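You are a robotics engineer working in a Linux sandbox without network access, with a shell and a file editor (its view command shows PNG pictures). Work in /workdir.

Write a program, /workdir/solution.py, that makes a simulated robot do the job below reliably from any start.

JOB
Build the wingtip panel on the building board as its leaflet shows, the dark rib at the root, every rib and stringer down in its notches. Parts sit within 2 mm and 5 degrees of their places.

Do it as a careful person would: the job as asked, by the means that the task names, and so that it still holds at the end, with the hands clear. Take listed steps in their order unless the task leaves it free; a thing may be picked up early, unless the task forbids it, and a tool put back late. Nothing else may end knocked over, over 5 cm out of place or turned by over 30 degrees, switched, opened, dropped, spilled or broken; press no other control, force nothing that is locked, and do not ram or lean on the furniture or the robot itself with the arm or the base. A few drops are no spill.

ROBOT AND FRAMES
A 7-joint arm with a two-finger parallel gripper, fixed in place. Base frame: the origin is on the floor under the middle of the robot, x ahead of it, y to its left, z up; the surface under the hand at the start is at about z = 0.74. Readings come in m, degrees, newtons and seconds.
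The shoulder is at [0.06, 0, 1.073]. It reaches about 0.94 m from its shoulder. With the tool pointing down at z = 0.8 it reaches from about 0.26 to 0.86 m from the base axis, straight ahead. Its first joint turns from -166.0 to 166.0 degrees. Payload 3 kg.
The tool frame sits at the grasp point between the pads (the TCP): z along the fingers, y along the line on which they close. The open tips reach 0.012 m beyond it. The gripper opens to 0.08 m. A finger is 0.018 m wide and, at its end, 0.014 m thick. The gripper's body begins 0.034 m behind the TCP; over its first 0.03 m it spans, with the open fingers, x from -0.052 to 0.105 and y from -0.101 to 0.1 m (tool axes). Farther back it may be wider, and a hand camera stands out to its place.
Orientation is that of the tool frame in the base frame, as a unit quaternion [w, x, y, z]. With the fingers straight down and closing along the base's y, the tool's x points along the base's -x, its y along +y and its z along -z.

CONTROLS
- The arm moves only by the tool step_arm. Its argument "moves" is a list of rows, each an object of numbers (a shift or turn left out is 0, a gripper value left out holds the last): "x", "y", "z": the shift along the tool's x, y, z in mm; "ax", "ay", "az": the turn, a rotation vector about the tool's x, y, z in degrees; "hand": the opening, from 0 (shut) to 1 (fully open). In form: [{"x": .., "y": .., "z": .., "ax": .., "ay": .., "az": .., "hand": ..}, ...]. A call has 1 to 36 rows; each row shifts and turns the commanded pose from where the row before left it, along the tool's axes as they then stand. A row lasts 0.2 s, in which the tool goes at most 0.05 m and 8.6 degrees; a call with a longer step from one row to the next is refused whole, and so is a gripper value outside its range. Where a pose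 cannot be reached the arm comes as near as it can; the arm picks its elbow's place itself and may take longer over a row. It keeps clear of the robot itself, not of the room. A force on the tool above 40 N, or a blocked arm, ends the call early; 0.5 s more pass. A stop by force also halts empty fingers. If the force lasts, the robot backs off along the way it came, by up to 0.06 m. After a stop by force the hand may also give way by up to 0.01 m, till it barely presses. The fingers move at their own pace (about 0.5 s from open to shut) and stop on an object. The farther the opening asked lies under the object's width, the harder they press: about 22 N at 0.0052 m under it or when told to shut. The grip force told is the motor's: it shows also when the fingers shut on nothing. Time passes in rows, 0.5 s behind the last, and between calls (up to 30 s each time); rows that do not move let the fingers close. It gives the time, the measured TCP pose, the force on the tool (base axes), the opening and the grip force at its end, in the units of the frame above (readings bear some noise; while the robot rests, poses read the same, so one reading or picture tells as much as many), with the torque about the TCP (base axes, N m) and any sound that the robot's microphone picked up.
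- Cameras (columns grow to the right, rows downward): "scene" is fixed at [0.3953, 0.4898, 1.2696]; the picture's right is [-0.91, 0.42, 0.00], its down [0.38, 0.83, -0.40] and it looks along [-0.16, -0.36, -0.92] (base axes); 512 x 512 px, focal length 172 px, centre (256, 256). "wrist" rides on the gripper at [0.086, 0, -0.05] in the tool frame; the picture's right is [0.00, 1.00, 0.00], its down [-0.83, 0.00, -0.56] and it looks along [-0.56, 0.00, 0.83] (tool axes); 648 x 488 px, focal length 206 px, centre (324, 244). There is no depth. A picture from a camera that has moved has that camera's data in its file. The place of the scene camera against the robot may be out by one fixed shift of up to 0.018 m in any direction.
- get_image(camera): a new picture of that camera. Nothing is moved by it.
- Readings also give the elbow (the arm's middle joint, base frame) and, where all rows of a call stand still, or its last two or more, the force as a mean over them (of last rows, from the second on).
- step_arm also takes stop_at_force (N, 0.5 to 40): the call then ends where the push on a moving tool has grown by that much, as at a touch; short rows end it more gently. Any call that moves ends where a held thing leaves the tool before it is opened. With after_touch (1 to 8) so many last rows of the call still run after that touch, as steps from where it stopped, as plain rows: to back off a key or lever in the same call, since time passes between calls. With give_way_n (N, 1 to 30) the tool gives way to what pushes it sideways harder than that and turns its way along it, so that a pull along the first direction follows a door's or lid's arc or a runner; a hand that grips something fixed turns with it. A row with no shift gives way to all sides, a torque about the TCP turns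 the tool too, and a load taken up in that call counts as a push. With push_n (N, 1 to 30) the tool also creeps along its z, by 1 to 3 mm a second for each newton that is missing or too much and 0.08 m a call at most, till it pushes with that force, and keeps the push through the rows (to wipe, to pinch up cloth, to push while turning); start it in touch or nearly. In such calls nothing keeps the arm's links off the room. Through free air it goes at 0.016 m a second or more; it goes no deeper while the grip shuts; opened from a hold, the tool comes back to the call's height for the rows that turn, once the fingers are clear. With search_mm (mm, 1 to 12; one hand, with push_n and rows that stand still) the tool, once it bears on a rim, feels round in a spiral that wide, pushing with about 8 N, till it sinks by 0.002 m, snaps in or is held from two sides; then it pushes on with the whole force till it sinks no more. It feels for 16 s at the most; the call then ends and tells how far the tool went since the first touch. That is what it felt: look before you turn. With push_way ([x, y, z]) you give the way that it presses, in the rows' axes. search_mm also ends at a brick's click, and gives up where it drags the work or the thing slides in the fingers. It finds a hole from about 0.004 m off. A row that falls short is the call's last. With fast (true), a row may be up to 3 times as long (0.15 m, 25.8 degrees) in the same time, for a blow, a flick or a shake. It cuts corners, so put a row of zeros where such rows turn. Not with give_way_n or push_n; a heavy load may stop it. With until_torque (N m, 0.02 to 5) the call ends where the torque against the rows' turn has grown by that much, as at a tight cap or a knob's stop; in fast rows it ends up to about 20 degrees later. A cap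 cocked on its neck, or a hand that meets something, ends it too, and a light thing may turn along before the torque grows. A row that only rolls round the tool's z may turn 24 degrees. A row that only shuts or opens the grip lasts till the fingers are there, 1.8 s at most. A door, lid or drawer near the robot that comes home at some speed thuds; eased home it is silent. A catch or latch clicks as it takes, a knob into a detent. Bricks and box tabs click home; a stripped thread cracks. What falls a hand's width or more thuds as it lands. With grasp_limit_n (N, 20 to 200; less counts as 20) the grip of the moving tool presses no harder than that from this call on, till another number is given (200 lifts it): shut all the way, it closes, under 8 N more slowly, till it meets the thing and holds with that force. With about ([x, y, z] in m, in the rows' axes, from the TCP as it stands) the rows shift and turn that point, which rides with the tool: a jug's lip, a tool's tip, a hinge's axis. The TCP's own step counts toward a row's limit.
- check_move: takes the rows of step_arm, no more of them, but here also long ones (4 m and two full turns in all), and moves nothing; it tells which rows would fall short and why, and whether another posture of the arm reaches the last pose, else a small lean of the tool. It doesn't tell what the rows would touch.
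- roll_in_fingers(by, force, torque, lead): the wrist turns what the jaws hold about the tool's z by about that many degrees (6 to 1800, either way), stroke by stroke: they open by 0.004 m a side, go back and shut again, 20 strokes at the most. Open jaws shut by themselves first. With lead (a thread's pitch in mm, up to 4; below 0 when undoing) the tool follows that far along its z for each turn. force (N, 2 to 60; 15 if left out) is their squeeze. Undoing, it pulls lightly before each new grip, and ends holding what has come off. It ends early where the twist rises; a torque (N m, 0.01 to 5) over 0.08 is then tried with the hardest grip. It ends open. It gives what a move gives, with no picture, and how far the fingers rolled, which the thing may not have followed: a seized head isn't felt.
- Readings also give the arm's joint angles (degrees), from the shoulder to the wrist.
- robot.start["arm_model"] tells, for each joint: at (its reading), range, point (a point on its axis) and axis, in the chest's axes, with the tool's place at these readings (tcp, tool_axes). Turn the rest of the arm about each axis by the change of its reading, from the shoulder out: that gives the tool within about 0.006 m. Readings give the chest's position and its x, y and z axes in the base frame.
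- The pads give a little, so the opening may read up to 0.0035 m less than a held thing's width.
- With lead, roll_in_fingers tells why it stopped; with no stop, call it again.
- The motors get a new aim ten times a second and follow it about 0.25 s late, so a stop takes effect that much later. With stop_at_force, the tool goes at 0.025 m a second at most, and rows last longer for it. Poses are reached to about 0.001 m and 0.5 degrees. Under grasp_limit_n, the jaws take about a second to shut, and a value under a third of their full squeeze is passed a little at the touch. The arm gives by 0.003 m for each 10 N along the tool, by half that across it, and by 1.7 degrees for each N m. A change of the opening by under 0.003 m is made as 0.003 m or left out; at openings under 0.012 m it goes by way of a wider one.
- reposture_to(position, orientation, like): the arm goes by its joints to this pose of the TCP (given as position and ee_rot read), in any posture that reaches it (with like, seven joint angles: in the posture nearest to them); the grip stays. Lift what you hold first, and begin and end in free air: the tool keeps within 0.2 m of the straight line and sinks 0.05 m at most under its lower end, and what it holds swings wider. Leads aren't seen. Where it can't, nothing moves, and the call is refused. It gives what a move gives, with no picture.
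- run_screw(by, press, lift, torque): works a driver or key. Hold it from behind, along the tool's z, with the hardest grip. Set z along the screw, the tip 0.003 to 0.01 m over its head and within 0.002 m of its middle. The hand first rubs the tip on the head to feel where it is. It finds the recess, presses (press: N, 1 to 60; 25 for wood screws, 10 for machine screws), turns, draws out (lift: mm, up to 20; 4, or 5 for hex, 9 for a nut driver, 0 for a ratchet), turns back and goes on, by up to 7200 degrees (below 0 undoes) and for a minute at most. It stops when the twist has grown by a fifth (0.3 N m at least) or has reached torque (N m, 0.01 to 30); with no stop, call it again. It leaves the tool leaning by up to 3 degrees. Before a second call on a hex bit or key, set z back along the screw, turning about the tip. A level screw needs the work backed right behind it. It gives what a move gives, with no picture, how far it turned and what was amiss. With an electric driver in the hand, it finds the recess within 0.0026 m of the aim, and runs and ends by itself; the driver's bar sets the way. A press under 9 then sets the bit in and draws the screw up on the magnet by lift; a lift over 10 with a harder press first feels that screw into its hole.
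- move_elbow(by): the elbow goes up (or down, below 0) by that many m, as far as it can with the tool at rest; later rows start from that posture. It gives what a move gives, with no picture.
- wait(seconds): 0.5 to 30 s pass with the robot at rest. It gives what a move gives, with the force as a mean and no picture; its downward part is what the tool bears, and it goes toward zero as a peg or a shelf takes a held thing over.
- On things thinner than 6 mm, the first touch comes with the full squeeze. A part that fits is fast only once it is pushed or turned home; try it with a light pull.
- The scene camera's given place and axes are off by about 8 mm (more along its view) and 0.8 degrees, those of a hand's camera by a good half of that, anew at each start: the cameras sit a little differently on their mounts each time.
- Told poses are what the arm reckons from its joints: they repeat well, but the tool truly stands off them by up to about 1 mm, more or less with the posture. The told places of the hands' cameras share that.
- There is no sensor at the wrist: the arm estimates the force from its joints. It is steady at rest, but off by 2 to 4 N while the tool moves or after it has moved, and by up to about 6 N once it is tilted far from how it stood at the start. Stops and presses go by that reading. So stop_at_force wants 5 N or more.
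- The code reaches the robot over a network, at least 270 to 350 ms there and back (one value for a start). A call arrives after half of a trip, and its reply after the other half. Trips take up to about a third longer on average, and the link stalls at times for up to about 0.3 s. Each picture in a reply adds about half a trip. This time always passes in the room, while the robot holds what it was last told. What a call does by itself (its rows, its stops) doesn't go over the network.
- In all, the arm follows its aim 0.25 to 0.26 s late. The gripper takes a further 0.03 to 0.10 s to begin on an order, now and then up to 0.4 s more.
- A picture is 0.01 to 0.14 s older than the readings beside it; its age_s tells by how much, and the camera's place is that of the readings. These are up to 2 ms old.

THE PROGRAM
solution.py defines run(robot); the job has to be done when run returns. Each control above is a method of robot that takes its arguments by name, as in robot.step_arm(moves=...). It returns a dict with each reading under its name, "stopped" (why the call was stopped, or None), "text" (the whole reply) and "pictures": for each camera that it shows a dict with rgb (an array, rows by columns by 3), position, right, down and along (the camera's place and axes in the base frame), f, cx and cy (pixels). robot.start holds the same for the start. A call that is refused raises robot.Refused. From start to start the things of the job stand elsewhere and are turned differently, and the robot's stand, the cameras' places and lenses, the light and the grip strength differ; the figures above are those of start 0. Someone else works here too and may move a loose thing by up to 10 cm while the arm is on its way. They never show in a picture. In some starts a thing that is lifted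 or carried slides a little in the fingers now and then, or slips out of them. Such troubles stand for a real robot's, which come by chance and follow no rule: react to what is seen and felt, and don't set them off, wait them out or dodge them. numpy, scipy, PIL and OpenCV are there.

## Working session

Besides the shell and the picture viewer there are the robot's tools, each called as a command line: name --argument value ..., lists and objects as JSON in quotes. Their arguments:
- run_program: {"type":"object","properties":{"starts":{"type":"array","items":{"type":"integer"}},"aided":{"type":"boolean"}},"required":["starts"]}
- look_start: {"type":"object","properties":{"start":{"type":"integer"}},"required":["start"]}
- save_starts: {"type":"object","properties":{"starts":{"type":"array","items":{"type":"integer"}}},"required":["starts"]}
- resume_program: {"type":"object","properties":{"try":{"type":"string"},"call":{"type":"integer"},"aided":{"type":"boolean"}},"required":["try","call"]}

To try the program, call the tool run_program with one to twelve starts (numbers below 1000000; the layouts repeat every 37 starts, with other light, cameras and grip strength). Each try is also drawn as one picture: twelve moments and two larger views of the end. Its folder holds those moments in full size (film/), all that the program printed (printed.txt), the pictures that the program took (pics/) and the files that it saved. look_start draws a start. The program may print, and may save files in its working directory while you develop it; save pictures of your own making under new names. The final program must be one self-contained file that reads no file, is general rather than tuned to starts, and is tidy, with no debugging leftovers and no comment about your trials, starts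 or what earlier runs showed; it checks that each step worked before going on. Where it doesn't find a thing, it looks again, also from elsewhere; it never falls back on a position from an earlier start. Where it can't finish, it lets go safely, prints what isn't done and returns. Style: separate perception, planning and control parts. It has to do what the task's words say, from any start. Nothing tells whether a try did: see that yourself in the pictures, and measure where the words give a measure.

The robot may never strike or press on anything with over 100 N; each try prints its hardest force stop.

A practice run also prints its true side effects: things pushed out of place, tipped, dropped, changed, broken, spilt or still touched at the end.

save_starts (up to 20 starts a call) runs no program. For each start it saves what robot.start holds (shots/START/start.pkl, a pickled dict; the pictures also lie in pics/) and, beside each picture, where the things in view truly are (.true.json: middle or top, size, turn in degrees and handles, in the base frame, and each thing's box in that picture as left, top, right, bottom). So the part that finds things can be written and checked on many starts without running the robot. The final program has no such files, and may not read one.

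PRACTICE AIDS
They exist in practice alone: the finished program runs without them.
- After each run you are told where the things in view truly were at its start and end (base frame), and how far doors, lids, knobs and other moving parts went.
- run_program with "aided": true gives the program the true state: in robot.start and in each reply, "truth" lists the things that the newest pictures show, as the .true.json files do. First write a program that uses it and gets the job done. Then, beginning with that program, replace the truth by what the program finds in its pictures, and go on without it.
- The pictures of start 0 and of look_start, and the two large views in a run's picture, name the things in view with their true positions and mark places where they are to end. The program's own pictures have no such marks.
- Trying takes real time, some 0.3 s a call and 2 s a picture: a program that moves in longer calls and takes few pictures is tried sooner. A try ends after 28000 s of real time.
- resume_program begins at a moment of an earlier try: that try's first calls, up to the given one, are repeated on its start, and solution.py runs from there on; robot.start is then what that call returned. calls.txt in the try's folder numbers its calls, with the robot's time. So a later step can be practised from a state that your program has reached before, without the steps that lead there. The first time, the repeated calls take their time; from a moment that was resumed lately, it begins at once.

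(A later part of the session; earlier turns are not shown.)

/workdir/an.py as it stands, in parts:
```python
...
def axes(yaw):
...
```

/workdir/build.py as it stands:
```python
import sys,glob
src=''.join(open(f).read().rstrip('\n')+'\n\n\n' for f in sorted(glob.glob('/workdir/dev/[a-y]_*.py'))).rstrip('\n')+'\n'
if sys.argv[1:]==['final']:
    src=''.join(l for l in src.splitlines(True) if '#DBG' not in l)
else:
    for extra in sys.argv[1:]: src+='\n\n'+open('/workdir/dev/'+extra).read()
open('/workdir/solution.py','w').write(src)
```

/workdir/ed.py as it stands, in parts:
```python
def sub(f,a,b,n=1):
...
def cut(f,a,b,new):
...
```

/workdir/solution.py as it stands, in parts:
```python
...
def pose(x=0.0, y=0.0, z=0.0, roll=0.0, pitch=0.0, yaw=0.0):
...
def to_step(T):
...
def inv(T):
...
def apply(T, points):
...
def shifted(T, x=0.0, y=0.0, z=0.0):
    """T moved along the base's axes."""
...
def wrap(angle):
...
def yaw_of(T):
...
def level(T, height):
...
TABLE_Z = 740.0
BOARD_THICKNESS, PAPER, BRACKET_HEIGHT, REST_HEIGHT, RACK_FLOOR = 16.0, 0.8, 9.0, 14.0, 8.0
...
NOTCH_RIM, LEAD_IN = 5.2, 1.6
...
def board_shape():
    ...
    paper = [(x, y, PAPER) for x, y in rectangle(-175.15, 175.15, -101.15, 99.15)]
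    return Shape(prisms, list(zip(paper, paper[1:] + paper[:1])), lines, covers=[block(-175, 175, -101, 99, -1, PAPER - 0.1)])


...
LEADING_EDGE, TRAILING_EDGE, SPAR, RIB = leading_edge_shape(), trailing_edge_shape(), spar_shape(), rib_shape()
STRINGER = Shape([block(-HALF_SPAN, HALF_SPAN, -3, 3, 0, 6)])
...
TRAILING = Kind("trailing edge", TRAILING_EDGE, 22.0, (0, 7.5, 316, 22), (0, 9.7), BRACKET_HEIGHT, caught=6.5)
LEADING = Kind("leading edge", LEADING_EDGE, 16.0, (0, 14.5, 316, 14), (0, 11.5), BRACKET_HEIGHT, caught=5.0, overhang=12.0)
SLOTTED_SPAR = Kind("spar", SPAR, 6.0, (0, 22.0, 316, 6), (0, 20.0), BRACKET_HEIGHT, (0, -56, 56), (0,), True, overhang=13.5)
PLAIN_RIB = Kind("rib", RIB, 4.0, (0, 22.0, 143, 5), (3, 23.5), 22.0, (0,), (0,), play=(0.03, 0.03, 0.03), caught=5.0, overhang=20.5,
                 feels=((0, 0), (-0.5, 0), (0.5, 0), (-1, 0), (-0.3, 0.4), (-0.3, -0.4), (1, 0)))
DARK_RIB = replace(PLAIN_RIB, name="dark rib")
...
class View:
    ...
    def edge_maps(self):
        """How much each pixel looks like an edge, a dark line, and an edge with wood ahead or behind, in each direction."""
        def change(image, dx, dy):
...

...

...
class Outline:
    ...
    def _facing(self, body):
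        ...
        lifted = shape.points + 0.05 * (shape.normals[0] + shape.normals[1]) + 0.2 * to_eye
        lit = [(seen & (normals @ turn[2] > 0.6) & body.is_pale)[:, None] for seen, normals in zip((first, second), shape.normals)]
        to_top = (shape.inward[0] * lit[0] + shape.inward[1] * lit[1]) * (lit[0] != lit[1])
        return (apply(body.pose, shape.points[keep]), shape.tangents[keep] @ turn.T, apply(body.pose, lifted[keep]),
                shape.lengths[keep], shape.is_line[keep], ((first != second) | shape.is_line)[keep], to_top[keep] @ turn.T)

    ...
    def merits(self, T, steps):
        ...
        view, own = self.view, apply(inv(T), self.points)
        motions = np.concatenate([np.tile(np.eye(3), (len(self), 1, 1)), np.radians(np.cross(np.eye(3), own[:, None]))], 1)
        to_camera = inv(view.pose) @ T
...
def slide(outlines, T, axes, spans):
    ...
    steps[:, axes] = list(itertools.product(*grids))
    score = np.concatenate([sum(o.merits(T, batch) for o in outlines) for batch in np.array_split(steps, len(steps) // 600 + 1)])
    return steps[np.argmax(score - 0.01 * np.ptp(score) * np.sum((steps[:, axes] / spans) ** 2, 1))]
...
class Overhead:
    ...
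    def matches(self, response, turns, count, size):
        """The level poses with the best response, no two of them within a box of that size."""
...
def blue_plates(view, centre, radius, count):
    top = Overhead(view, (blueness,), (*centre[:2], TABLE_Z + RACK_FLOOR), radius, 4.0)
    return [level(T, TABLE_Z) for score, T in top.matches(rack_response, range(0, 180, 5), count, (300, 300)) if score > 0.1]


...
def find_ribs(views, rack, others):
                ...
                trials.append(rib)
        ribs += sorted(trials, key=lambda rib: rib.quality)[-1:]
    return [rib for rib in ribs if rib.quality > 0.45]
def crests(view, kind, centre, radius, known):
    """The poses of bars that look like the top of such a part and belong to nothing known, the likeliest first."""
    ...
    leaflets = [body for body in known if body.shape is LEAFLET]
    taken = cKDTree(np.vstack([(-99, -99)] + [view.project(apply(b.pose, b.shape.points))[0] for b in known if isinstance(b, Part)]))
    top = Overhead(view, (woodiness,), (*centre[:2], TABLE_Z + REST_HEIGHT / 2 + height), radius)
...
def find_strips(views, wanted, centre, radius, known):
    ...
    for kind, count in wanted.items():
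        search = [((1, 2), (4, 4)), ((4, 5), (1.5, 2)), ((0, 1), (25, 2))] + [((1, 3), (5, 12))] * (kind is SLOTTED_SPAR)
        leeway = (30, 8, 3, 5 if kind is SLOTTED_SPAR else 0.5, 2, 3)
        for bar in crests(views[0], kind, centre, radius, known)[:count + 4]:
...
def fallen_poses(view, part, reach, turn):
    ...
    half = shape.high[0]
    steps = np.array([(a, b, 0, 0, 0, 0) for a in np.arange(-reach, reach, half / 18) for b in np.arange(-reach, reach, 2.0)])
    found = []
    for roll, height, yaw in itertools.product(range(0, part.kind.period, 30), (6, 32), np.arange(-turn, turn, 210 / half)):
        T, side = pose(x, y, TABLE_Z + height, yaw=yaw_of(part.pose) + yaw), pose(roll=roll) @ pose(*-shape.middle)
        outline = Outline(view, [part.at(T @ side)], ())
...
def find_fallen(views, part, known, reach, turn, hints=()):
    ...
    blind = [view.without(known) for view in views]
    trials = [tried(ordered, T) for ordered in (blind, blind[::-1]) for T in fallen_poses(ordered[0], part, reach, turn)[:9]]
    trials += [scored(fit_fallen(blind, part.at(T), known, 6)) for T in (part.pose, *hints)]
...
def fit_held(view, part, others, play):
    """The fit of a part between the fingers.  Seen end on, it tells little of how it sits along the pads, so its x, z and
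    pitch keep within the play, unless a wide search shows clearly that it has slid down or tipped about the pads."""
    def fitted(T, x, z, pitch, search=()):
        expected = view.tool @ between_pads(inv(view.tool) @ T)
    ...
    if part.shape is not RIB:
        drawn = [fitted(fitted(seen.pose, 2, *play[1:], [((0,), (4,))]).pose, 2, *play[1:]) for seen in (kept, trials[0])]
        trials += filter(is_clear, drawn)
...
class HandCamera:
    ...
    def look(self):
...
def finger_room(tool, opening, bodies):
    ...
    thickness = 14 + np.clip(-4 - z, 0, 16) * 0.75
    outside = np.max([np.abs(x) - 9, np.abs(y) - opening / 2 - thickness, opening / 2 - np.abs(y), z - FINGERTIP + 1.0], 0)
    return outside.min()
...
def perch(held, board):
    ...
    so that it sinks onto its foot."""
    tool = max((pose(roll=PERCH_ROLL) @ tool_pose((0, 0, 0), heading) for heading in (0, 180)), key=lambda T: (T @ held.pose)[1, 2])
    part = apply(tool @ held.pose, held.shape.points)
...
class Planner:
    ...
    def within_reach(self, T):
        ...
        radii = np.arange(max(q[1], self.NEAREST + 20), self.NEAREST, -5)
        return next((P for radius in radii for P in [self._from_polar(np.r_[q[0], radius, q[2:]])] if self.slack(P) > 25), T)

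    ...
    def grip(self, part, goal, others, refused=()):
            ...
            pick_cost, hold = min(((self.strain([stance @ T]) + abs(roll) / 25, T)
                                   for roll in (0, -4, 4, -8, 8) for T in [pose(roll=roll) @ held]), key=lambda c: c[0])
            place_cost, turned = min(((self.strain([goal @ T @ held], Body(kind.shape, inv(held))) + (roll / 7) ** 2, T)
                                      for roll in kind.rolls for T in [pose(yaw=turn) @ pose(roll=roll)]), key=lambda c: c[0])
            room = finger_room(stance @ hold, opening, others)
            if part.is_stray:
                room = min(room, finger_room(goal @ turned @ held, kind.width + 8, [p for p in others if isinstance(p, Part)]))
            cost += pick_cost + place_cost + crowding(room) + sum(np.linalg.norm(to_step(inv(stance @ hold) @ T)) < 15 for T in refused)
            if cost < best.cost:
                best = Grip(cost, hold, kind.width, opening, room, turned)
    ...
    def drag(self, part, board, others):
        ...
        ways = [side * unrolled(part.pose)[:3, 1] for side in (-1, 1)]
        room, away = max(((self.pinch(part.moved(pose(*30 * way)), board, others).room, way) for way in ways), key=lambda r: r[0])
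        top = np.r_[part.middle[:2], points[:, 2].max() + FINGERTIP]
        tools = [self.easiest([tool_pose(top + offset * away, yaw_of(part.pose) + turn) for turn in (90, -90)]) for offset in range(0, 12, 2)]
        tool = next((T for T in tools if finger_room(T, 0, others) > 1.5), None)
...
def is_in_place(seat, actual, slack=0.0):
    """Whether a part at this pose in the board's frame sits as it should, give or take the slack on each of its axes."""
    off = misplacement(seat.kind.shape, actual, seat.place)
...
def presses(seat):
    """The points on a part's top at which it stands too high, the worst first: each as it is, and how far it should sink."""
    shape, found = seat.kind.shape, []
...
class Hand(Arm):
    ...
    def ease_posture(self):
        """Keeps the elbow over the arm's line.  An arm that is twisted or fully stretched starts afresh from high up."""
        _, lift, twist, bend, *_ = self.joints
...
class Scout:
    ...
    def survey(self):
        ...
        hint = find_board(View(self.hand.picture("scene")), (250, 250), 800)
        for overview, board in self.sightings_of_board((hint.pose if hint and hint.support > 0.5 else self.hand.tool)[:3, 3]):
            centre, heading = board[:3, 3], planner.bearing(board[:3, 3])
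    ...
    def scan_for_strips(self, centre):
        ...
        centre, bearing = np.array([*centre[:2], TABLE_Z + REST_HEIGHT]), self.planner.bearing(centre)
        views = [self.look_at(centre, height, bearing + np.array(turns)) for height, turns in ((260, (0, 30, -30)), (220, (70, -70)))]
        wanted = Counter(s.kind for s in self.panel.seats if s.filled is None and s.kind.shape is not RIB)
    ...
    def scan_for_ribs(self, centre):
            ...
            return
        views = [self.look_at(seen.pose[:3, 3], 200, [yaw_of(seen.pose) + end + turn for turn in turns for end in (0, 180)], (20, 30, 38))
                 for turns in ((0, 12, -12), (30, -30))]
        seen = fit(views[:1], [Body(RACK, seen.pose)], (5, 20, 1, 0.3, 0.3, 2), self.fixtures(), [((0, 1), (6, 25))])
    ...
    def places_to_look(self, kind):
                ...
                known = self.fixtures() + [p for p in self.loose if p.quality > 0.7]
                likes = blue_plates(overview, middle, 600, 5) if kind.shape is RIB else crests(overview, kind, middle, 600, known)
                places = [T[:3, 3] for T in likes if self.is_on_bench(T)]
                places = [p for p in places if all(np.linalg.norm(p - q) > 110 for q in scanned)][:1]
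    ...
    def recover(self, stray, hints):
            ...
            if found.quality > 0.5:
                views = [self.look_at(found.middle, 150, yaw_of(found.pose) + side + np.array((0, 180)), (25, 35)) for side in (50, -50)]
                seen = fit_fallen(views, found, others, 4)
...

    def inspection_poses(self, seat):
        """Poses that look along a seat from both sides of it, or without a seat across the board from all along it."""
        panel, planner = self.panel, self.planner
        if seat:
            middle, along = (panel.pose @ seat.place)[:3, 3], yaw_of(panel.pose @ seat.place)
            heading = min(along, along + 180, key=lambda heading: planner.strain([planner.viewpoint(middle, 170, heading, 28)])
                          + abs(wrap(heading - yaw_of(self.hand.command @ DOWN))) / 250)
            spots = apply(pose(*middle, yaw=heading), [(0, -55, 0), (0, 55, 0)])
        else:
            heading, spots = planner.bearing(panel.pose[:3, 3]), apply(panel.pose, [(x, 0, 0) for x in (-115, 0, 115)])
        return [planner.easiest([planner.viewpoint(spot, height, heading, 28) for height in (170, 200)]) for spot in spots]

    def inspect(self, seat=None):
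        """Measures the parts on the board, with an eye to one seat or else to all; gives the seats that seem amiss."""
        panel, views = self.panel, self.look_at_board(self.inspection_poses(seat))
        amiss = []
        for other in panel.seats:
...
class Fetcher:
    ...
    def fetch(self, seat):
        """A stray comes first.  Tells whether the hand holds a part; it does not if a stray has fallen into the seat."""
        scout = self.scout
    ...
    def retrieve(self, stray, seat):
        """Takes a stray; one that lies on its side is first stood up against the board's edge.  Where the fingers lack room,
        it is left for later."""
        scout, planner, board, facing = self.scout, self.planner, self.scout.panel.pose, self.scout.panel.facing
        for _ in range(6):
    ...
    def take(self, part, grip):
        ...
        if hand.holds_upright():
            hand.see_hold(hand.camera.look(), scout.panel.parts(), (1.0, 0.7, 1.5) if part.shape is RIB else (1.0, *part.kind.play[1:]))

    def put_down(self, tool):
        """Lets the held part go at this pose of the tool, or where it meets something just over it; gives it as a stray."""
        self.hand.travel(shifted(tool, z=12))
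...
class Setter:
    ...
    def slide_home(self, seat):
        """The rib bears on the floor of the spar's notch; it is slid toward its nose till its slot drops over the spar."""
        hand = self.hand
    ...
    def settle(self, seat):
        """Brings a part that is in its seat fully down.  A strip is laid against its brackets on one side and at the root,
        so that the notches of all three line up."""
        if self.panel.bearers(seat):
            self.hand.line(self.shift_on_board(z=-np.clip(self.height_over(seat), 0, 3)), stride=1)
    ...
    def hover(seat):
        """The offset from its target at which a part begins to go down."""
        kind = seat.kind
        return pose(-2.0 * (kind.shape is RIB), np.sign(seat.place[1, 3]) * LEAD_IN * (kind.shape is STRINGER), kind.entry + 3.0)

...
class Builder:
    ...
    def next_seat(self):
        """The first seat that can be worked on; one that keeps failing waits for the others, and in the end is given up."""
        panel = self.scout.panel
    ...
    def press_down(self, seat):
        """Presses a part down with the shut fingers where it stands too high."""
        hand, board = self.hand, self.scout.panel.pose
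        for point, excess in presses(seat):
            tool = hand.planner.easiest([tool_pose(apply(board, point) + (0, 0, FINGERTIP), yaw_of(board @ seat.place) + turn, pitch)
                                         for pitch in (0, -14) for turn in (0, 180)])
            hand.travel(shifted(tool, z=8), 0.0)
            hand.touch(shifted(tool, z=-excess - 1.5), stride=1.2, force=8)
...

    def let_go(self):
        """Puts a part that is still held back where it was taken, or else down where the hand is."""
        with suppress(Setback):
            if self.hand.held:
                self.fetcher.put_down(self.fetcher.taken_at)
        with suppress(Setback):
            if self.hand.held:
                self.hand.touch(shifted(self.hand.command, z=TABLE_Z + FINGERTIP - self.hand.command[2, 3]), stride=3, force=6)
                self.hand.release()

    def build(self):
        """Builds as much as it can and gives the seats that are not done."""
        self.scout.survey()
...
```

```bash
cd /workdir && cp -r dev v/dev_ctx7 && python3 build.py final && cp solution.py /tmp/before.py && cat > /tmp/e.py <<'EOF'
from ed import *
def brk(f,before,after,indent):
    """break the line between two pieces that are separated by one blank"""
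    sub(f,before+' '+after,before+'\n'+' '*indent+after)
brk(B,'paper[:1])), lines,','covers=',17)
brk(B,'(0, 11.5), BRACKET_HEIGHT,','caught=5.0',15)
brk(B,'(0, -56, 56), (0,), True,','overhang=13.5',20)
sub(B,'''play=(0.03, 0.03, 0.03), caught=5.0, overhang=20.5,
                 feels=''','''play=(0.03, 0.03, 0.03), caught=5.0,
                 overhang=20.5, feels=''')
sub(C,'"""How much each pixel looks like an edge, a dark line, and an edge with wood ahead or behind, in each direction."""','"""How much each pixel looks like an edge, a dark line, or an edge with wood ahead or behind, by direction."""')
brk(C,'& body.is_pale)[:, None]','for seen, normals',15)
brk(C,'((first != second) | shape.is_line)[keep],','to_top[keep] @',16)
brk(C,'(len(self), 1, 1)),','np.radians(np.cross(np.eye(3)',34)
brk(C,'for o in outlines)','for batch in np.array_split',28)
sub(D,'''    return [level(T, TABLE_Z) for score, T in top.matches(rack_response, range(0, 180, 5), count, (300, 300)) if score > 0.1]''','''    return [level(T, TABLE_Z) for score, T in top.matches(rack_response, range(0, 180, 5), count, (300, 300))
            if score > 0.1]''')
brk(D,'b.shape.points))[0]','for b in known if isinstance',46)
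sub(D,'''((0, 1), (25, 2))] + [((1, 3), (5, 12))] * (kind is SLOTTED_SPAR)''','''((0, 1), (25, 2))]
        search += [((1, 3), (5, 12))] * (kind is SLOTTED_SPAR)''')
brk(D,'(a, b, 0, 0, 0, 0)','for a in np.arange(-reach',22)
sub(D,'''    for roll, height, yaw in itertools.product(range(0, part.kind.period, 30), (6, 32), np.arange(-turn, turn, 210 / half)):''','''    for roll, height, yaw in itertools.product(range(0, part.kind.period, 30), (6, 32),
                                               np.arange(-turn, turn, 210 / half)):''')
brk(D,'for ordered in (blind, blind[::-1])','for T in fallen_poses',14)
cut(D,'    """The fit of a part between the fingers.','    def fitted(T, x','''    """The fit of a part between the fingers.  Seen end on, it tells little of how it sits along the pads, so its x, z
    and pitch keep within the play, unless a wide search shows clearly that it has slid or tipped about the pads."""
''')
brk(D,'.pose, 2, *play[1:])','for seen in (kept',17)
brk(E,'np.abs(y) - opening / 2 - thickness,','opening / 2 - np.abs(y)',22)
brk(E,'for heading in (0, 180)),','key=lambda T: (T @ held',15)
brk(E,'q[2:]])]','if self.slack(P) > 25',21)
brk(E,'@ pose(roll=roll)]),','key=lambda c: c[0])\n            room',37)
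sub(E,'''                room = min(room, finger_room(goal @ turned @ held, kind.width + 8, [p for p in others if isinstance(p, Part)]))
            cost += pick_cost + place_cost + crowding(room) + sum(np.linalg.norm(to_step(inv(stance @ hold) @ T)) < 15 for T in refused)
''','''                parts = [body for body in others if isinstance(body, Part)]
                room = min(room, finger_room(goal @ turned @ held, kind.width + 8, parts))
            cost += pick_cost + place_cost + crowding(room)
            cost += sum(np.linalg.norm(to_step(inv(stance @ hold) @ T)) < 15 for T in refused)
''')
brk(E,'for way in ways),','key=lambda r',25)
brk(E,'for turn in (90, -90)])','for offset in range',17)
sub(E,'''"""Whether a part at this pose in the board's frame sits as it should, give or take the slack on each of its axes."""''','''"""Whether a part at this pose in the board's frame sits as it should, give or take the slack on each axis."""''')
sub(E,'''"""The points on a part's top at which it stands too high, the worst first: each as it is, and how far it should sink."""''','''"""The points on a part's top at which it stands too high, the worst first, each with how far it should sink."""''')
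sub(F,'''"""Keeps the elbow over the arm's line.  An arm that is twisted or fully stretched starts afresh from high up."""''','''"""Keeps the elbow over the arm's line.  A twisted or fully stretched arm starts afresh from high up."""''')
sub(G,'''        for overview, board in self.sightings_of_board((hint.pose if hint and hint.support > 0.5 else self.hand.tool)[:3, 3]):''','''        near = hint.pose if hint and hint.support > 0.5 else self.hand.tool
        for overview, board in self.sightings_of_board(near[:3, 3]):''')
brk(G,'bearing + np.array(turns))','for height, turns',17)
sub(G,'''        views = [self.look_at(seen.pose[:3, 3], 200, [yaw_of(seen.pose) + end + turn for turn in turns for end in (0, 180)], (20, 30, 38))
''','''        ends = yaw_of(seen.pose) + np.array((0, 180))
        views = [self.look_at(seen.pose[:3, 3], 200, [end + turn for turn in turns for end in ends], (20, 30, 38))
''')
sub(G,'''                likes = blue_plates(overview, middle, 600, 5) if kind.shape is RIB else crests(overview, kind, middle, 600, known)
''','''                likes = (blue_plates(overview, middle, 600, 5) if kind.shape is RIB
                         else crests(overview, kind, middle, 600, known))
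''')
brk(G,'np.array((0, 180)), (25, 35))','for side in (50, -50)',25)
cut(G,'    def inspection_poses(self, seat):','    def inspect(self','''    def inspection_poses(self, seat):
        """Poses that look along a seat from both sides of it, or with no seat across the board from all along it."""
        def effort(heading):
            turn = abs(wrap(heading - yaw_of(self.hand.command @ DOWN)))
            return planner.strain([planner.viewpoint(place[:3, 3], 170, heading, 28)]) + turn / 250

        panel, planner = self.panel, self.planner
        if seat:
            place = panel.pose @ seat.place
            way = min(yaw_of(place), yaw_of(place) + 180, key=effort)
            spots = apply(pose(*place[:3, 3], yaw=way), [(0, -55, 0), (0, 55, 0)])
        else:
            way, spots = planner.bearing(panel.pose[:3, 3]), apply(panel.pose, [(x, 0, 0) for x in (-115, 0, 115)])
        return [planner.easiest([planner.viewpoint(spot, height, way, 28) for height in (170, 200)]) for spot in spots]

''')
sub(G,'"""A stray comes first.  Tells whether the hand holds a part; it does not if a stray has fallen into the seat."""','"""A stray comes first.  Tells whether the hand holds a part; it does not if a stray lies in the seat."""')
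cut(G,'        """Takes a stray; one that lies','        scout, planner, board, facing','''        """Takes a stray; one that lies on its side is first stood up against the board's edge.  Where the fingers
        lack room, it is left for later."""
''')
sub(G,'''            hand.see_hold(hand.camera.look(), scout.panel.parts(), (1.0, 0.7, 1.5) if part.shape is RIB else (1.0, *part.kind.play[1:]))
''','''            play = (1.0, 0.7, 1.5) if part.shape is RIB else (1.0, *part.kind.play[1:])
            hand.see_hold(hand.camera.look(), scout.panel.parts(), play)
''')
sub(G,'"""Lets the held part go at this pose of the tool, or where it meets something just over it; gives it as a stray."""','"""Lets the held part go at this pose, or where it meets something just over it; gives it as a stray."""')
sub(G,'''"""The rib bears on the floor of the spar's notch; it is slid toward its nose till its slot drops over the spar."""''','''"""Slides a rib that bears on the floor of the spar's notch toward its nose, till its slot drops over it."""''')
cut(G,'        """Brings a part that is in its seat fully down.','        if self.panel.bearers(seat)','''        """Brings a part that is in its seat fully down.  A strip is laid against its brackets on one side and at the
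        root, so that the notches of all three line up."""
''')
sub(G,'''        kind = seat.kind
        return pose(-2.0 * (kind.shape is RIB), np.sign(seat.place[1, 3]) * LEAD_IN * (kind.shape is STRINGER), kind.entry + 3.0)''','''        kind, outward = seat.kind, np.sign(seat.place[1, 3])
        return pose(-2.0 * (kind.shape is RIB), outward * LEAD_IN * (kind.shape is STRINGER), kind.entry + 3.0)''')
sub(G,'"""The first seat that can be worked on; one that keeps failing waits for the others, and in the end is given up."""','"""The first seat that can be worked on; one that keeps failing waits for the others and is given up at last."""')
sub(G,'''        hand, board = self.hand, self.scout.panel.pose
        for point, excess in presses(seat):
            tool = hand.planner.easiest([tool_pose(apply(board, point) + (0, 0, FINGERTIP), yaw_of(board @ seat.place) + turn, pitch)
                                         for pitch in (0, -14) for turn in (0, 180)])''','''        hand, board = self.hand, self.scout.panel.pose
        along = yaw_of(board @ seat.place)
        for point, excess in presses(seat):
            tool = hand.planner.easiest([tool_pose(apply(board, point) + (0, 0, FINGERTIP), along + turn, pitch)
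                                         for pitch in (0, -14) for turn in (0, 180)])''')
cut(G,'    def let_go(self):','    def build(self):','''    def let_go(self):
        """Puts a part that is still held back where it was taken, or else down where the hand is."""
        hand = self.hand
        with suppress(Setback):
            if hand.held:
                self.fetcher.put_down(self.fetcher.taken_at)
        with suppress(Setback):
            if hand.held:
                hand.touch(shifted(hand.command, z=TABLE_Z + FINGERTIP - hand.command[2, 3]), stride=3, force=6)
                hand.release()

''')
EOF
PYTHONPATH=. python3 /tmp/e.py; python3 build.py final; python3 chk.py v; python3 - <<'EOF'
import ast,difflib
a,b=[ast.unparse(ast.parse(open(f).read())).splitlines() for f in ('/tmp/before.py','/workdir/solution.py')]
print(sum(1 for l in difflib.unified_diff(a,b,n=0,lineterm='') if l[0]=='+' and '"""' not in l))
EOF
python3 build.py dbg.py
```

```text
never loaded ['_']
undefined []
2081 lines; long 0
31
```

run_program --starts '[60,61,62,63,64,65,66,67,68,69,70,71]'

```text
start 60: the program ran to its end; ended at 522 s after 339 calls; force stops 0; side effects: none; picture: runs/040_start60/film.png
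truly, at the start (base frame, m): building board middle [0.405, 0.428, 0.752], turned -46.0 degrees; leading edge strip middle [0.534, 0.244, 0.763], turned 45.0 degrees; trailing edge strip middle [0.566, 0.212, 0.759], turned 45.0 degrees; slotted spar middle [0.73, 0.123, 0.751], turned 58.0 degrees; dark root rib middle [0.187, 0.652, 0.763], turned -24.0 degrees; wing rib middle [0.125, 0.68, 0.763], turned -24.0 degrees; wing rib middle [0.094, 0.694, 0.763], turned -24.0 degrees; wing rib middle [0.156, 0.666, 0.763], turned -24.0 degrees; wing rib middle [0.218, 0.638, 0.763], turned -24.0 degrees; wing rib middle [0.249, 0.624, 0.763], turned -24.0 degrees; square stringer middle [0.594, 0.184, 0.757], turned 45.0 degrees; square stringer middle [0.617, 0.161, 0.757], turned 45.0 degrees; leaflet middle [0.567, 0.6, 0.873], turned -45.0 degrees; rib holder middle [0.171, 0.659, 0.747], turned -24.0 degrees
truly, at the end (base frame, m): building board middle [0.405, 0.428, 0.752], turned -46.0 degrees; leading edge strip middle [0.458, 0.48, 0.765], turned -46.0 degrees; trailing edge strip middle [0.352, 0.376, 0.761], turned -46.0 degrees; slotted spar middle [0.42, 0.442, 0.767], turned 134.0 degrees; dark root rib middle [0.309, 0.529, 0.771], turned -46.0 degrees; wing rib middle [0.465, 0.369, 0.771], turned -46.0 degrees; wing rib middle [0.387, 0.449, 0.771], turned -46.0 degrees; wing rib middle [0.504, 0.329, 0.771], turned -46.0 degrees; wing rib middle [0.426, 0.409, 0.771], turned -46.0 degrees; wing rib middle [0.348, 0.489, 0.771], turned -46.0 degrees; square stringer middle [0.392, 0.414, 0.775], turned 134.0 degrees; square stringer middle [0.437, 0.461, 0.781], turned 134.0 degrees; strip rest middle [0.587, 0.191, 0.751], turned 45.0 degrees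; leaflet middle [0.567, 0.6, 0.873], turned -45.0 degrees
the panel is built

start 61: the program ran to its end; ended at 560 s after 352 calls; force stops 0; side effects: none; picture: runs/040_start61/film.png
truly, at the start (base frame, m): building board middle [0.319, 0.52, 0.752], turned -44.0 degrees; leading edge strip middle [0.539, 0.35, 0.763], turned 62.0 degrees; trailing edge strip middle [0.579, 0.328, 0.759], turned 62.0 degrees; slotted spar middle [0.674, 0.277, 0.765], turned 62.0 degrees; dark root rib middle [0.13, 0.771, 0.763], turned -28.0 degrees; wing rib middle [0.07, 0.802, 0.763], turned -28.0 degrees; wing rib middle [0.04, 0.818, 0.763], turned -28.0 degrees; wing rib middle [0.1, 0.787, 0.763], turned -28.0 degrees; wing rib middle [0.161, 0.755, 0.763], turned -28.0 degrees; wing rib middle [0.191, 0.739, 0.763], turned -28.0 degrees; square stringer middle [0.614, 0.309, 0.757], turned 62.0 degrees; square stringer middle [0.643, 0.294, 0.757], turned 62.0 degrees
truly, at the end (base frame, m): building board middle [0.319, 0.52, 0.752], turned -44.0 degrees; leading edge strip middle [0.371, 0.573, 0.765], turned -44.0 degrees; trailing edge strip middle [0.267, 0.467, 0.761], turned -44.0 degrees; slotted spar middle [0.333, 0.534, 0.767], turned 136.0 degrees; dark root rib middle [0.22, 0.619, 0.771], turned -44.0 degrees; wing rib middle [0.38, 0.462, 0.771], turned -44.0 degrees; wing rib middle [0.34, 0.501, 0.771], turned -44.0 degrees; wing rib middle [0.42, 0.423, 0.771], turned -45.0 degrees; wing rib middle [0.26, 0.58, 0.771], turned -44.0 degrees; wing rib middle [0.3, 0.54, 0.771], turned -44.0 degrees; square stringer middle [0.305, 0.506, 0.775], turned 136.0 degrees; square stringer middle [0.35, 0.553,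 0.781], turned 136.0 degrees; leaflet middle [0.483, 0.724, 0.873], turned -46.0 degrees; rib holder middle [0.115, 0.779, 0.747], turned -28.0 degrees; strip rest middle [0.605, 0.314, 0.751], turned 62.0 degrees
the panel is built

start 62: the program ran to its end; ended at 530 s after 323 calls; force stops 0; side effects: none; picture: runs/040_start62/film.png
truly, at the start (base frame, m): building board middle [0.788, 0.083, 0.752], turned -85.0 degrees; leading edge strip middle [0.753, -0.148, 0.763], turned 1.0 degrees; trailing edge strip middle [0.754, -0.193, 0.759], turned 1.0 degrees; slotted spar middle [0.755, -0.301, 0.765], turned 1.0 degrees; dark root rib middle [0.711, 0.416, 0.763], turned -77.0 degrees; wing rib middle [0.696, 0.482, 0.763], turned -77.0 degrees; wing rib middle [0.689, 0.515, 0.763], turned -77.0 degrees; wing rib middle [0.703, 0.449, 0.763], turned -77.0 degrees; wing rib middle [0.718, 0.383, 0.763], turned -77.0 degrees; wing rib middle [0.726, 0.349, 0.763], turned -77.0 degrees; square stringer middle [0.754, -0.233, 0.757], turned 1.0 degrees; square stringer middle [0.755, -0.266, 0.757], turned 1.0 degrees
truly, at the end (base frame, m): building board middle [0.788, 0.083, 0.752], turned -85.0 degrees; leading edge strip middle [0.862, 0.09, 0.765], turned -85.0 degrees; trailing edge strip middle [0.714, 0.077, 0.761], turned -85.0 degrees; slotted spar middle [0.809, 0.085, 0.767], turned 95.0 degrees; dark root rib middle [0.779, 0.223, 0.771], turned -85.0 degrees; wing rib middle [0.788, 0.112, 0.771], turned -85.0 degrees; wing rib middle [0.801, -0.056, 0.771], turned -85.0 degrees; wing rib middle [0.792, 0.056, 0.771], turned -85.0 degrees; wing rib middle [0.797, 0.0, 0.771], turned -85.0 degrees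; wing rib middle [0.783, 0.167, 0.771], turned -85.0 degrees; square stringer middle [0.834, 0.087, 0.781], turned 95.0 degrees; square stringer middle [0.769, 0.082, 0.775], turned 95.0 degrees; strip rest middle [0.754, -0.223, 0.751], turned 1.0 degrees; leaflet middle [1.023, 0.048, 0.873], turned -90.0 degrees
the panel is built

start 63: the program ran to its end; ended at 519 s after 331 calls; force stops 0; side effects: none; picture: runs/040_start63/film.png
truly, at the start (base frame, m): building board middle [0.489, 0.524, 0.752], turned -36.0 degrees; leading edge strip middle [0.629, 0.309, 0.763], turned 48.0 degrees; trailing edge strip middle [0.662, 0.279, 0.759], turned 48.0 degrees; slotted spar middle [0.835, 0.2, 0.751], turned 51.0 degrees; dark root rib middle [0.267, 0.727, 0.763], turned -48.0 degrees; wing rib middle [0.221, 0.777, 0.763], turned -48.0 degrees; wing rib middle [0.198, 0.802, 0.763], turned -48.0 degrees; wing rib middle [0.244, 0.752, 0.763], turned -48.0 degrees; wing rib middle [0.29, 0.702, 0.763], turned -48.0 degrees; wing rib middle [0.313, 0.677, 0.763], turned -48.0 degrees; square stringer middle [0.692, 0.252, 0.757], turned 48.0 degrees; square stringer middle [0.717, 0.23, 0.757], turned 48.0 degrees; rib holder middle [0.256, 0.74, 0.747], turned -48.0 degrees
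truly, at the end (base frame, m): building board middle [0.489, 0.524, 0.752], turned -36.0 degrees; leading edge strip middle [0.533, 0.584, 0.765], turned -36.0 degrees; trailing edge strip middle [0.445, 0.464, 0.761], turned -36.0 degrees; slotted spar middle [0.501, 0.54, 0.767], turned 144.0 degrees; dark root rib middle [0.377, 0.607, 0.771], turned -36.0 degrees; wing rib middle [0.557, 0.476, 0.771], turned -36.0 degrees; wing rib middle [0.512, 0.508, 0.771], turned -36.0 degrees; wing rib middle [0.603, 0.442, 0.771], turned -36.0 degrees; wing rib middle [0.467, 0.541, 0.771], turned -36.0 degrees; wing rib middle [0.422, 0.574, 0.771], turned -36.0 degrees; square stringer middle [0.477, 0.508, 0.775], turned 144.0 degrees; square stringer middle [0.516, 0.561, 0.781], turned 144.0 degrees; strip rest middle [0.685, 0.259, 0.751], turned 48.0 degrees; leaflet middle [0.659, 0.708, 0.873], turned -43.0 degrees
the panel is built

start 64: the program ran to its end; ended at 523 s after 326 calls; force stops 0; side effects: none; picture: runs/040_start64/film.png
truly, at the start (base frame, m): building board middle [0.31, 0.494, 0.752], turned -53.0 degrees; leading edge strip middle [0.461, 0.294, 0.763], turned 46.0 degrees; trailing edge strip middle [0.494, 0.263, 0.759], turned 46.0 degrees; slotted spar middle [0.619, 0.137, 0.751], turned 44.0 degrees; dark root rib middle [0.076, 0.757, 0.763], turned -15.0 degrees; wing rib middle [0.01, 0.774, 0.763], turned -15.0 degrees; wing rib middle [-0.023, 0.782, 0.763], turned -15.0 degrees; wing rib middle [0.043, 0.765, 0.763], turned -15.0 degrees; wing rib middle [0.109, 0.748, 0.763], turned -15.0 degrees; wing rib middle [0.141, 0.739, 0.763], turned -15.0 degrees; square stringer middle [0.522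, 0.235, 0.757], turned 46.0 degrees; square stringer middle [0.546, 0.212, 0.757], turned 46.0 degrees
truly, at the end (base frame, m): building board middle [0.31, 0.494, 0.752], turned -53.0 degrees; leading edge strip middle [0.369, 0.539, 0.765], turned -53.0 degrees; trailing edge strip middle [0.251, 0.448, 0.761], turned -53.0 degrees; slotted spar middle [0.326, 0.506, 0.767], turned 127.0 degrees; dark root rib middle [0.225, 0.605, 0.771], turned -52.0 degrees; wing rib middle [0.259, 0.561, 0.771], turned -52.0 degrees; wing rib middle [0.328, 0.472, 0.771], turned -52.0 degrees; wing rib middle [0.395, 0.383, 0.771], turned -52.0 degrees; wing rib middle [0.362, 0.427, 0.771], turned -52.0 degrees; wing rib middle [0.293, 0.516, 0.771], turned -52.0 degrees; square stringer middle [0.293, 0.482, 0.775], turned 127.0 degrees; square stringer middle [0.345, 0.522, 0.781], turned 127.0 degrees; strip rest middle [0.515, 0.242, 0.751], turned 46.0 degrees; leaflet middle [0.431, 0.731, 0.873], turned -46.0 degrees
the stringer has slipped out of the fingers
the panel is built

start 65: the program ran to its end; ended at 555 s after 348 calls; force stops 0; side effects: none; picture: runs/040_start65/film.png
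truly, at the start (base frame, m): building board middle [0.399, 0.565, 0.752], turned -49.0 degrees; leading edge strip middle [0.534, 0.385, 0.763], turned 45.0 degrees; trailing edge strip middle [0.566, 0.354, 0.759], turned 45.0 degrees; slotted spar middle [0.69, 0.236, 0.751], turned -147.0 degrees; dark root rib middle [0.129, 0.771, 0.763], turned -28.0 degrees; wing rib middle [0.069, 0.802, 0.763], turned -28.0 degrees; wing rib middle [0.039, 0.818, 0.763], turned -28.0 degrees; wing rib middle [0.099, 0.787, 0.763], turned -28.0 degrees; wing rib middle [0.159, 0.755, 0.763], turned -28.0 degrees; wing rib middle [0.189, 0.739, 0.763], turned -28.0 degrees; square stringer middle [0.594, 0.325, 0.757], turned 45.0 degrees; square stringer middle [0.617, 0.302, 0.757], turned 45.0 degrees; rib holder middle [0.114, 0.779, 0.747], turned -28.0 degrees
truly, at the end (base frame, m): building board middle [0.399, 0.565, 0.752], turned -49.0 degrees; leading edge strip middle [0.455, 0.614, 0.765], turned -49.0 degrees; trailing edge strip middle [0.343, 0.516, 0.761], turned -49.0 degrees; slotted spar middle [0.414, 0.578, 0.767], turned -49.0 degrees; dark root rib middle [0.308, 0.671, 0.771], turned -49.0 degrees; wing rib middle [0.455, 0.503, 0.771], turned -49.0 degrees; wing rib middle [0.492, 0.46, 0.771], turned -49.0 degrees; wing rib middle [0.382, 0.587, 0.771], turned -49.0 degrees; wing rib middle [0.418, 0.545, 0.771], turned -49.0 degrees; wing rib middle [0.345, 0.629, 0.771], turned -49.0 degrees; square stringer middle [0.433, 0.595, 0.781], turned 131.0 degrees; square stringer middle [0.384, 0.552, 0.775], turned 131.0 degrees; strip rest middle [0.587, 0.332, 0.751], turned 45.0 degrees; leaflet middle [0.554, 0.737, 0.873], turned -45.0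 degrees
the panel is built

start 66: the program ran to its end; ended at 549 s after 334 calls; force stops 0; side effects: none; picture: runs/040_start66/film.png
truly, at the start (base frame, m): building board middle [0.381, 0.494, 0.752], turned -47.0 degrees; leading edge strip middle [0.545, 0.328, 0.763], turned 45.0 degrees; trailing edge strip middle [0.577, 0.297, 0.759], turned 45.0 degrees; slotted spar middle [0.692, 0.184, 0.751], turned 53.0 degrees; dark root rib middle [0.128, 0.715, 0.763], turned -68.0 degrees; wing rib middle [0.102, 0.778, 0.763], turned -68.0 degrees; wing rib middle [0.089, 0.81, 0.763], turned -68.0 degrees; wing rib middle [0.115, 0.747, 0.763], turned -68.0 degrees; wing rib middle [0.141, 0.684, 0.763], turned -68.0 degrees; wing rib middle [0.154, 0.652, 0.763], turned -68.0 degrees; square stringer middle [0.605, 0.269, 0.757], turned 45.0 degrees; square stringer middle [0.629, 0.245, 0.757], turned 45.0 degrees; strip rest middle [0.598, 0.276, 0.751], turned 45.0 degrees
truly, at the end (base frame, m): building board middle [0.381, 0.494, 0.752], turned -47.0 degrees; leading edge strip middle [0.434, 0.545, 0.765], turned -47.0 degrees; trailing edge strip middle [0.326, 0.443, 0.761], turned -47.0 degrees; slotted spar middle [0.395, 0.507, 0.767], turned 133.0 degrees; dark root rib middle [0.285, 0.596, 0.771], turned -47.0 degrees; wing rib middle [0.439, 0.434, 0.771], turned -47.0 degrees; wing rib middle [0.362, 0.515, 0.771], turned -47.0 degrees; wing rib middle [0.477, 0.393, 0.771], turned -47.0 degrees; wing rib middle [0.323, 0.555, 0.771], turned -47.0 degrees; wing rib middle [0.4, 0.474, 0.771], turned -47.0 degrees; square stringer middle [0.413, 0.525, 0.781], turned 134.0 degrees; square stringer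 middle [0.366, 0.48, 0.775], turned 133.0 degrees; strip rest middle [0.598, 0.276, 0.751], turned 45.0 degrees; leaflet middle [0.516, 0.686, 0.873], turned -46.0 degrees
the panel is built

start 67: the program ran to its end; ended at 528 s after 322 calls; force stops 0; side effects: none; picture: runs/040_start67/film.png
truly, at the start (base frame, m): building board middle [0.469, -0.275, 0.752], turned -133.0 degrees; leading edge strip middle [0.252, -0.456, 0.763], turned -21.0 degrees; trailing edge strip middle [0.235, -0.498, 0.759], turned -21.0 degrees; slotted spar middle [0.196, -0.599, 0.765], turned -21.0 degrees; dark root rib middle [0.724, -0.056, 0.763], turned -108.0 degrees; wing rib middle [0.745, 0.009, 0.763], turned -108.0 degrees; wing rib middle [0.756, 0.041, 0.763], turned -108.0 degrees; wing rib middle [0.735, -0.024, 0.763], turned -108.0 degrees; wing rib middle [0.713, -0.088, 0.763], turned -108.0 degrees; wing rib middle [0.703, -0.121, 0.763], turned -108.0 degrees; square stringer middle [0.221, -0.535, 0.757], turned -21.0 degrees; square stringer middle [0.209, -0.566, 0.757], turned -21.0 degrees; rib holder middle [0.729, -0.04, 0.747], turned -108.0 degrees; leaflet middle [0.678, -0.474, 0.873], turned -132.0 degrees
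truly, at the end (base frame, m): building board middle [0.469, -0.275, 0.752], turned -133.0 degrees; leading edge strip middle [0.523, -0.325, 0.765], turned -133.0 degrees; trailing edge strip middle [0.414, -0.224, 0.761], turned -133.0 degrees; slotted spar middle [0.483, -0.288, 0.767], turned 47.0 degrees; dark root rib middle [0.564, -0.172, 0.771], turned -133.0 degrees; wing rib middle [0.412, -0.336, 0.771], turned -133.0 degrees; wing rib middle [0.488, -0.255, 0.771], turned -133.0 degrees; wing rib middle [0.45, -0.296, 0.771], turned -133.0 degrees; wing rib middle [0.374, -0.378, 0.771], turned -133.0 degrees; wing rib middle [0.526, -0.213, 0.771], turned -133.0 degrees; square stringer middle [0.454, -0.26, 0.775], turned 47.0 degrees; square stringer middle [0.502, -0.305, 0.781], turned 47.0 degrees; strip rest middle [0.225, -0.526, 0.751], turned -21.0 degrees; leaflet middle [0.678, -0.474, 0.873], turned -132.0 degrees
the panel is built

start 68: the program ran to its end; ended at 571 s after 352 calls; force stops 0; side effects: none; picture: runs/040_start68/film.png
truly, at the start (base frame, m): building board middle [0.474, 0.429, 0.752], turned -47.0 degrees; leading edge strip middle [0.702, 0.315, 0.763], turned 50.0 degrees; trailing edge strip middle [0.736, 0.286, 0.759], turned 50.0 degrees; slotted spar middle [0.838, 0.154, 0.751], turned -146.0 degrees; dark root rib middle [0.203, 0.573, 0.763], turned -50.0 degrees; wing rib middle [0.159, 0.625, 0.763], turned -50.0 degrees; wing rib middle [0.137, 0.65, 0.763], turned -50.0 degrees; wing rib middle [0.181, 0.599, 0.763], turned -50.0 degrees; wing rib middle [0.224, 0.547, 0.763], turned -50.0 degrees; wing rib middle [0.246, 0.521, 0.763], turned -50.0 degrees; square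 stringer middle [0.767, 0.26, 0.757], turned 50.0 degrees; square stringer middle [0.792, 0.239, 0.757], turned 50.0 degrees; rib holder middle [0.192, 0.586, 0.747], turned -50.0 degrees
truly, at the end (base frame, m): building board middle [0.474, 0.429, 0.752], turned -47.0 degrees; leading edge strip middle [0.528, 0.48, 0.765], turned -47.0 degrees; trailing edge strip middle [0.42, 0.378, 0.761], turned -47.0 degrees; slotted spar middle [0.488, 0.443, 0.767], turned -47.0 degrees; dark root rib middle [0.379, 0.532, 0.771], turned -47.0 degrees; wing rib middle [0.57, 0.328, 0.771], turned -47.0 degrees; wing rib middle [0.494, 0.409, 0.771], turned -47.0 degrees; wing rib middle [0.417, 0.491, 0.771], turned -47.0 degrees; wing rib middle [0.532, 0.368, 0.771], turned -47.0 degrees; wing rib middle [0.455, 0.45, 0.771], turned -47.0 degrees; square stringer middle [0.507, 0.46, 0.781], turned 133.0 degrees; square stringer middle [0.459, 0.416, 0.775], turned 133.0 degrees; strip rest middle [0.759, 0.267, 0.751], turned 50.0 degrees; leaflet middle [0.596, 0.633, 0.873], turned -44.0 degrees
the spar is no longer where it was seen
the spar is no longer where it was seen
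the panel is built

start 69: the program ran to its end; ended at 556 s after 354 calls; force stops 0; side effects: none; picture: runs/040_start69/film.png
truly, at the start (base frame, m): building board middle [0.464, 0.508, 0.752], turned -50.0 degrees; leading edge strip middle [0.588, 0.287, 0.763], turned 44.0 degrees; trailing edge strip middle [0.62, 0.255, 0.759], turned 44.0 degrees; slotted spar middle [0.783, 0.206, 0.751], turned -118.0 degrees; dark root rib middle [0.153, 0.641, 0.763], turned -38.0 degrees; wing rib middle [0.099, 0.683, 0.763], turned -38.0 degrees; wing rib middle [0.072, 0.704, 0.763], turned -38.0 degrees; wing rib middle [0.126, 0.662, 0.763], turned -38.0 degrees; wing rib middle [0.18, 0.62, 0.763], turned -38.0 degrees; wing rib middle [0.206, 0.6, 0.763], turned -38.0 degrees; square stringer middle [0.648, 0.226, 0.757], turned 44.0 degrees; square stringer middle [0.671, 0.203, 0.757], turned 44.0 degrees; strip rest middle [0.641, 0.233, 0.751], turned 44.0 degrees
truly, at the end (base frame, m): building board middle [0.464, 0.508, 0.752], turned -50.0 degrees; leading edge strip middle [0.521, 0.555, 0.765], turned -50.0 degrees; trailing edge strip middle [0.407, 0.461, 0.761], turned -50.0 degrees; slotted spar middle [0.479, 0.52, 0.767], turned -50.0 degrees; dark root rib middle [0.375, 0.616, 0.771], turned -50.0 degrees; wing rib middle [0.554, 0.4, 0.771], turned -51.0 degrees; wing rib middle [0.411, 0.573, 0.771], turned -51.0 degrees; wing rib middle [0.447, 0.53, 0.771], turned -50.0 degrees; wing rib middle [0.518, 0.443, 0.771], turned -50.0 degrees; wing rib middle [0.482, 0.486, 0.771], turned -50.0 degrees; square stringer middle [0.498, 0.536, 0.781], turned 130.0 degrees; square stringer middle [0.449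, 0.494, 0.775], turned 130.0 degrees; strip rest middle [0.641, 0.233, 0.751], turned 44.0 degrees; leaflet middle [0.632, 0.674, 0.873], turned -45.0 degrees
the stringer is no longer where it was seen
the panel is built

start 70: the program ran to its end; ended at 550 s after 348 calls; force stops 0; side effects: none; picture: runs/040_start70/film.png
truly, at the start (base frame, m): building board middle [0.488, 0.555, 0.752], turned -46.0 degrees; leading edge strip middle [0.771, 0.197, 0.749], turned 47.0 degrees; trailing edge strip middle [0.683, 0.329, 0.759], turned 45.0 degrees; slotted spar middle [0.76, 0.253, 0.765], turned 45.0 degrees; dark root rib middle [0.239, 0.738, 0.763], turned -49.0 degrees; wing rib middle [0.194, 0.789, 0.763], turned -49.0 degrees; wing rib middle [0.172, 0.815, 0.763], turned -49.0 degrees; wing rib middle [0.217, 0.763, 0.763], turned -49.0 degrees; wing rib middle [0.261, 0.712, 0.763], turned -49.0 degrees; wing rib middle [0.284, 0.687, 0.763], turned -49.0 degrees; square stringer middle [0.711, 0.301, 0.757], turned 45.0 degrees; square stringer middle [0.735, 0.277, 0.757], turned 45.0 degrees; rib holder middle [0.228, 0.751, 0.747], turned -49.0 degrees
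truly, at the end (base frame, m): building board middle [0.488, 0.555, 0.752], turned -46.0 degrees; leading edge strip middle [0.541, 0.606, 0.765], turned -46.0 degrees; trailing edge strip middle [0.435, 0.503, 0.761], turned -46.0 degrees; slotted spar middle [0.502, 0.569, 0.767], turned 134.0 degrees; dark root rib middle [0.392, 0.656, 0.771], turned -46.0 degrees; wing rib middle [0.431, 0.616, 0.771], turned -46.0 degrees; wing rib middle [0.508, 0.535, 0.771], turned -46.0 degrees; wing rib middle [0.547, 0.495, 0.771], turned -46.0 degrees; wing rib middle [0.586, 0.455, 0.771], turned -46.0 degrees; wing rib middle [0.47, 0.576, 0.771], turned -46.0 degrees; square stringer middle [0.474, 0.541, 0.775], turned 134.0 degrees; square stringer middle [0.521, 0.586, 0.781], turned 134.0 degrees; leaflet middle [0.684, 0.682, 0.873], turned -47.0 degrees; strip rest middle [0.704, 0.308, 0.751], turned 45.0 degrees
the panel is built

start 71: the program ran to its end; ended at 507 s after 319 calls; force stops 0; side effects: none; picture: runs/040_start71/film.png
truly, at the start (base frame, m): building board middle [0.364, 0.478, 0.752], turned -53.0 degrees; leading edge strip middle [0.557, 0.277, 0.763], turned 46.0 degrees; trailing edge strip middle [0.589, 0.246, 0.759], turned 46.0 degrees; slotted spar middle [0.666, 0.17, 0.765], turned 46.0 degrees; dark root rib middle [0.152, 0.732, 0.763], turned -12.0 degrees; wing rib middle [0.085, 0.746, 0.763], turned -12.0 degrees; wing rib middle [0.052, 0.753, 0.763], turned -12.0 degrees; wing rib middle [0.118, 0.739, 0.763], turned -12.0 degrees; wing rib middle [0.185, 0.725, 0.763], turned -12.0 degrees; wing rib middle [0.218, 0.719, 0.763], turned -12.0 degrees; square stringer middle [0.618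, 0.218, 0.757], turned 46.0 degrees; square stringer middle [0.641, 0.195, 0.757], turned 46.0 degrees; strip rest middle [0.611, 0.225, 0.751], turned 46.0 degrees; leaflet middle [0.475, 0.74, 0.873], turned -44.0 degrees
truly, at the end (base frame, m): building board middle [0.364, 0.478, 0.752], turned -53.0 degrees; leading edge strip middle [0.423, 0.522, 0.765], turned -53.0 degrees; trailing edge strip middle [0.305, 0.433, 0.761], turned -53.0 degrees; slotted spar middle [0.38, 0.489, 0.767], turned 127.0 degrees; dark root rib middle [0.281, 0.591, 0.771], turned -53.0 degrees; wing rib middle [0.381, 0.456, 0.771], turned -53.0 degrees; wing rib middle [0.314, 0.546, 0.771], turned -53.0 degrees; wing rib middle [0.449, 0.366, 0.771], turned -53.0 degrees; wing rib middle [0.415, 0.411, 0.771], turned -53.0 degrees; wing rib middle [0.348, 0.501, 0.771], turned -53.0 degrees; square stringer middle [0.4, 0.505, 0.781], turned 127.0 degrees; square stringer middle [0.348, 0.466, 0.775], turned 127.0 degrees; strip rest middle [0.611, 0.225, 0.751], turned 46.0 degrees; leaflet middle [0.475, 0.74, 0.873], turned -44.0 degrees
the panel is built
```

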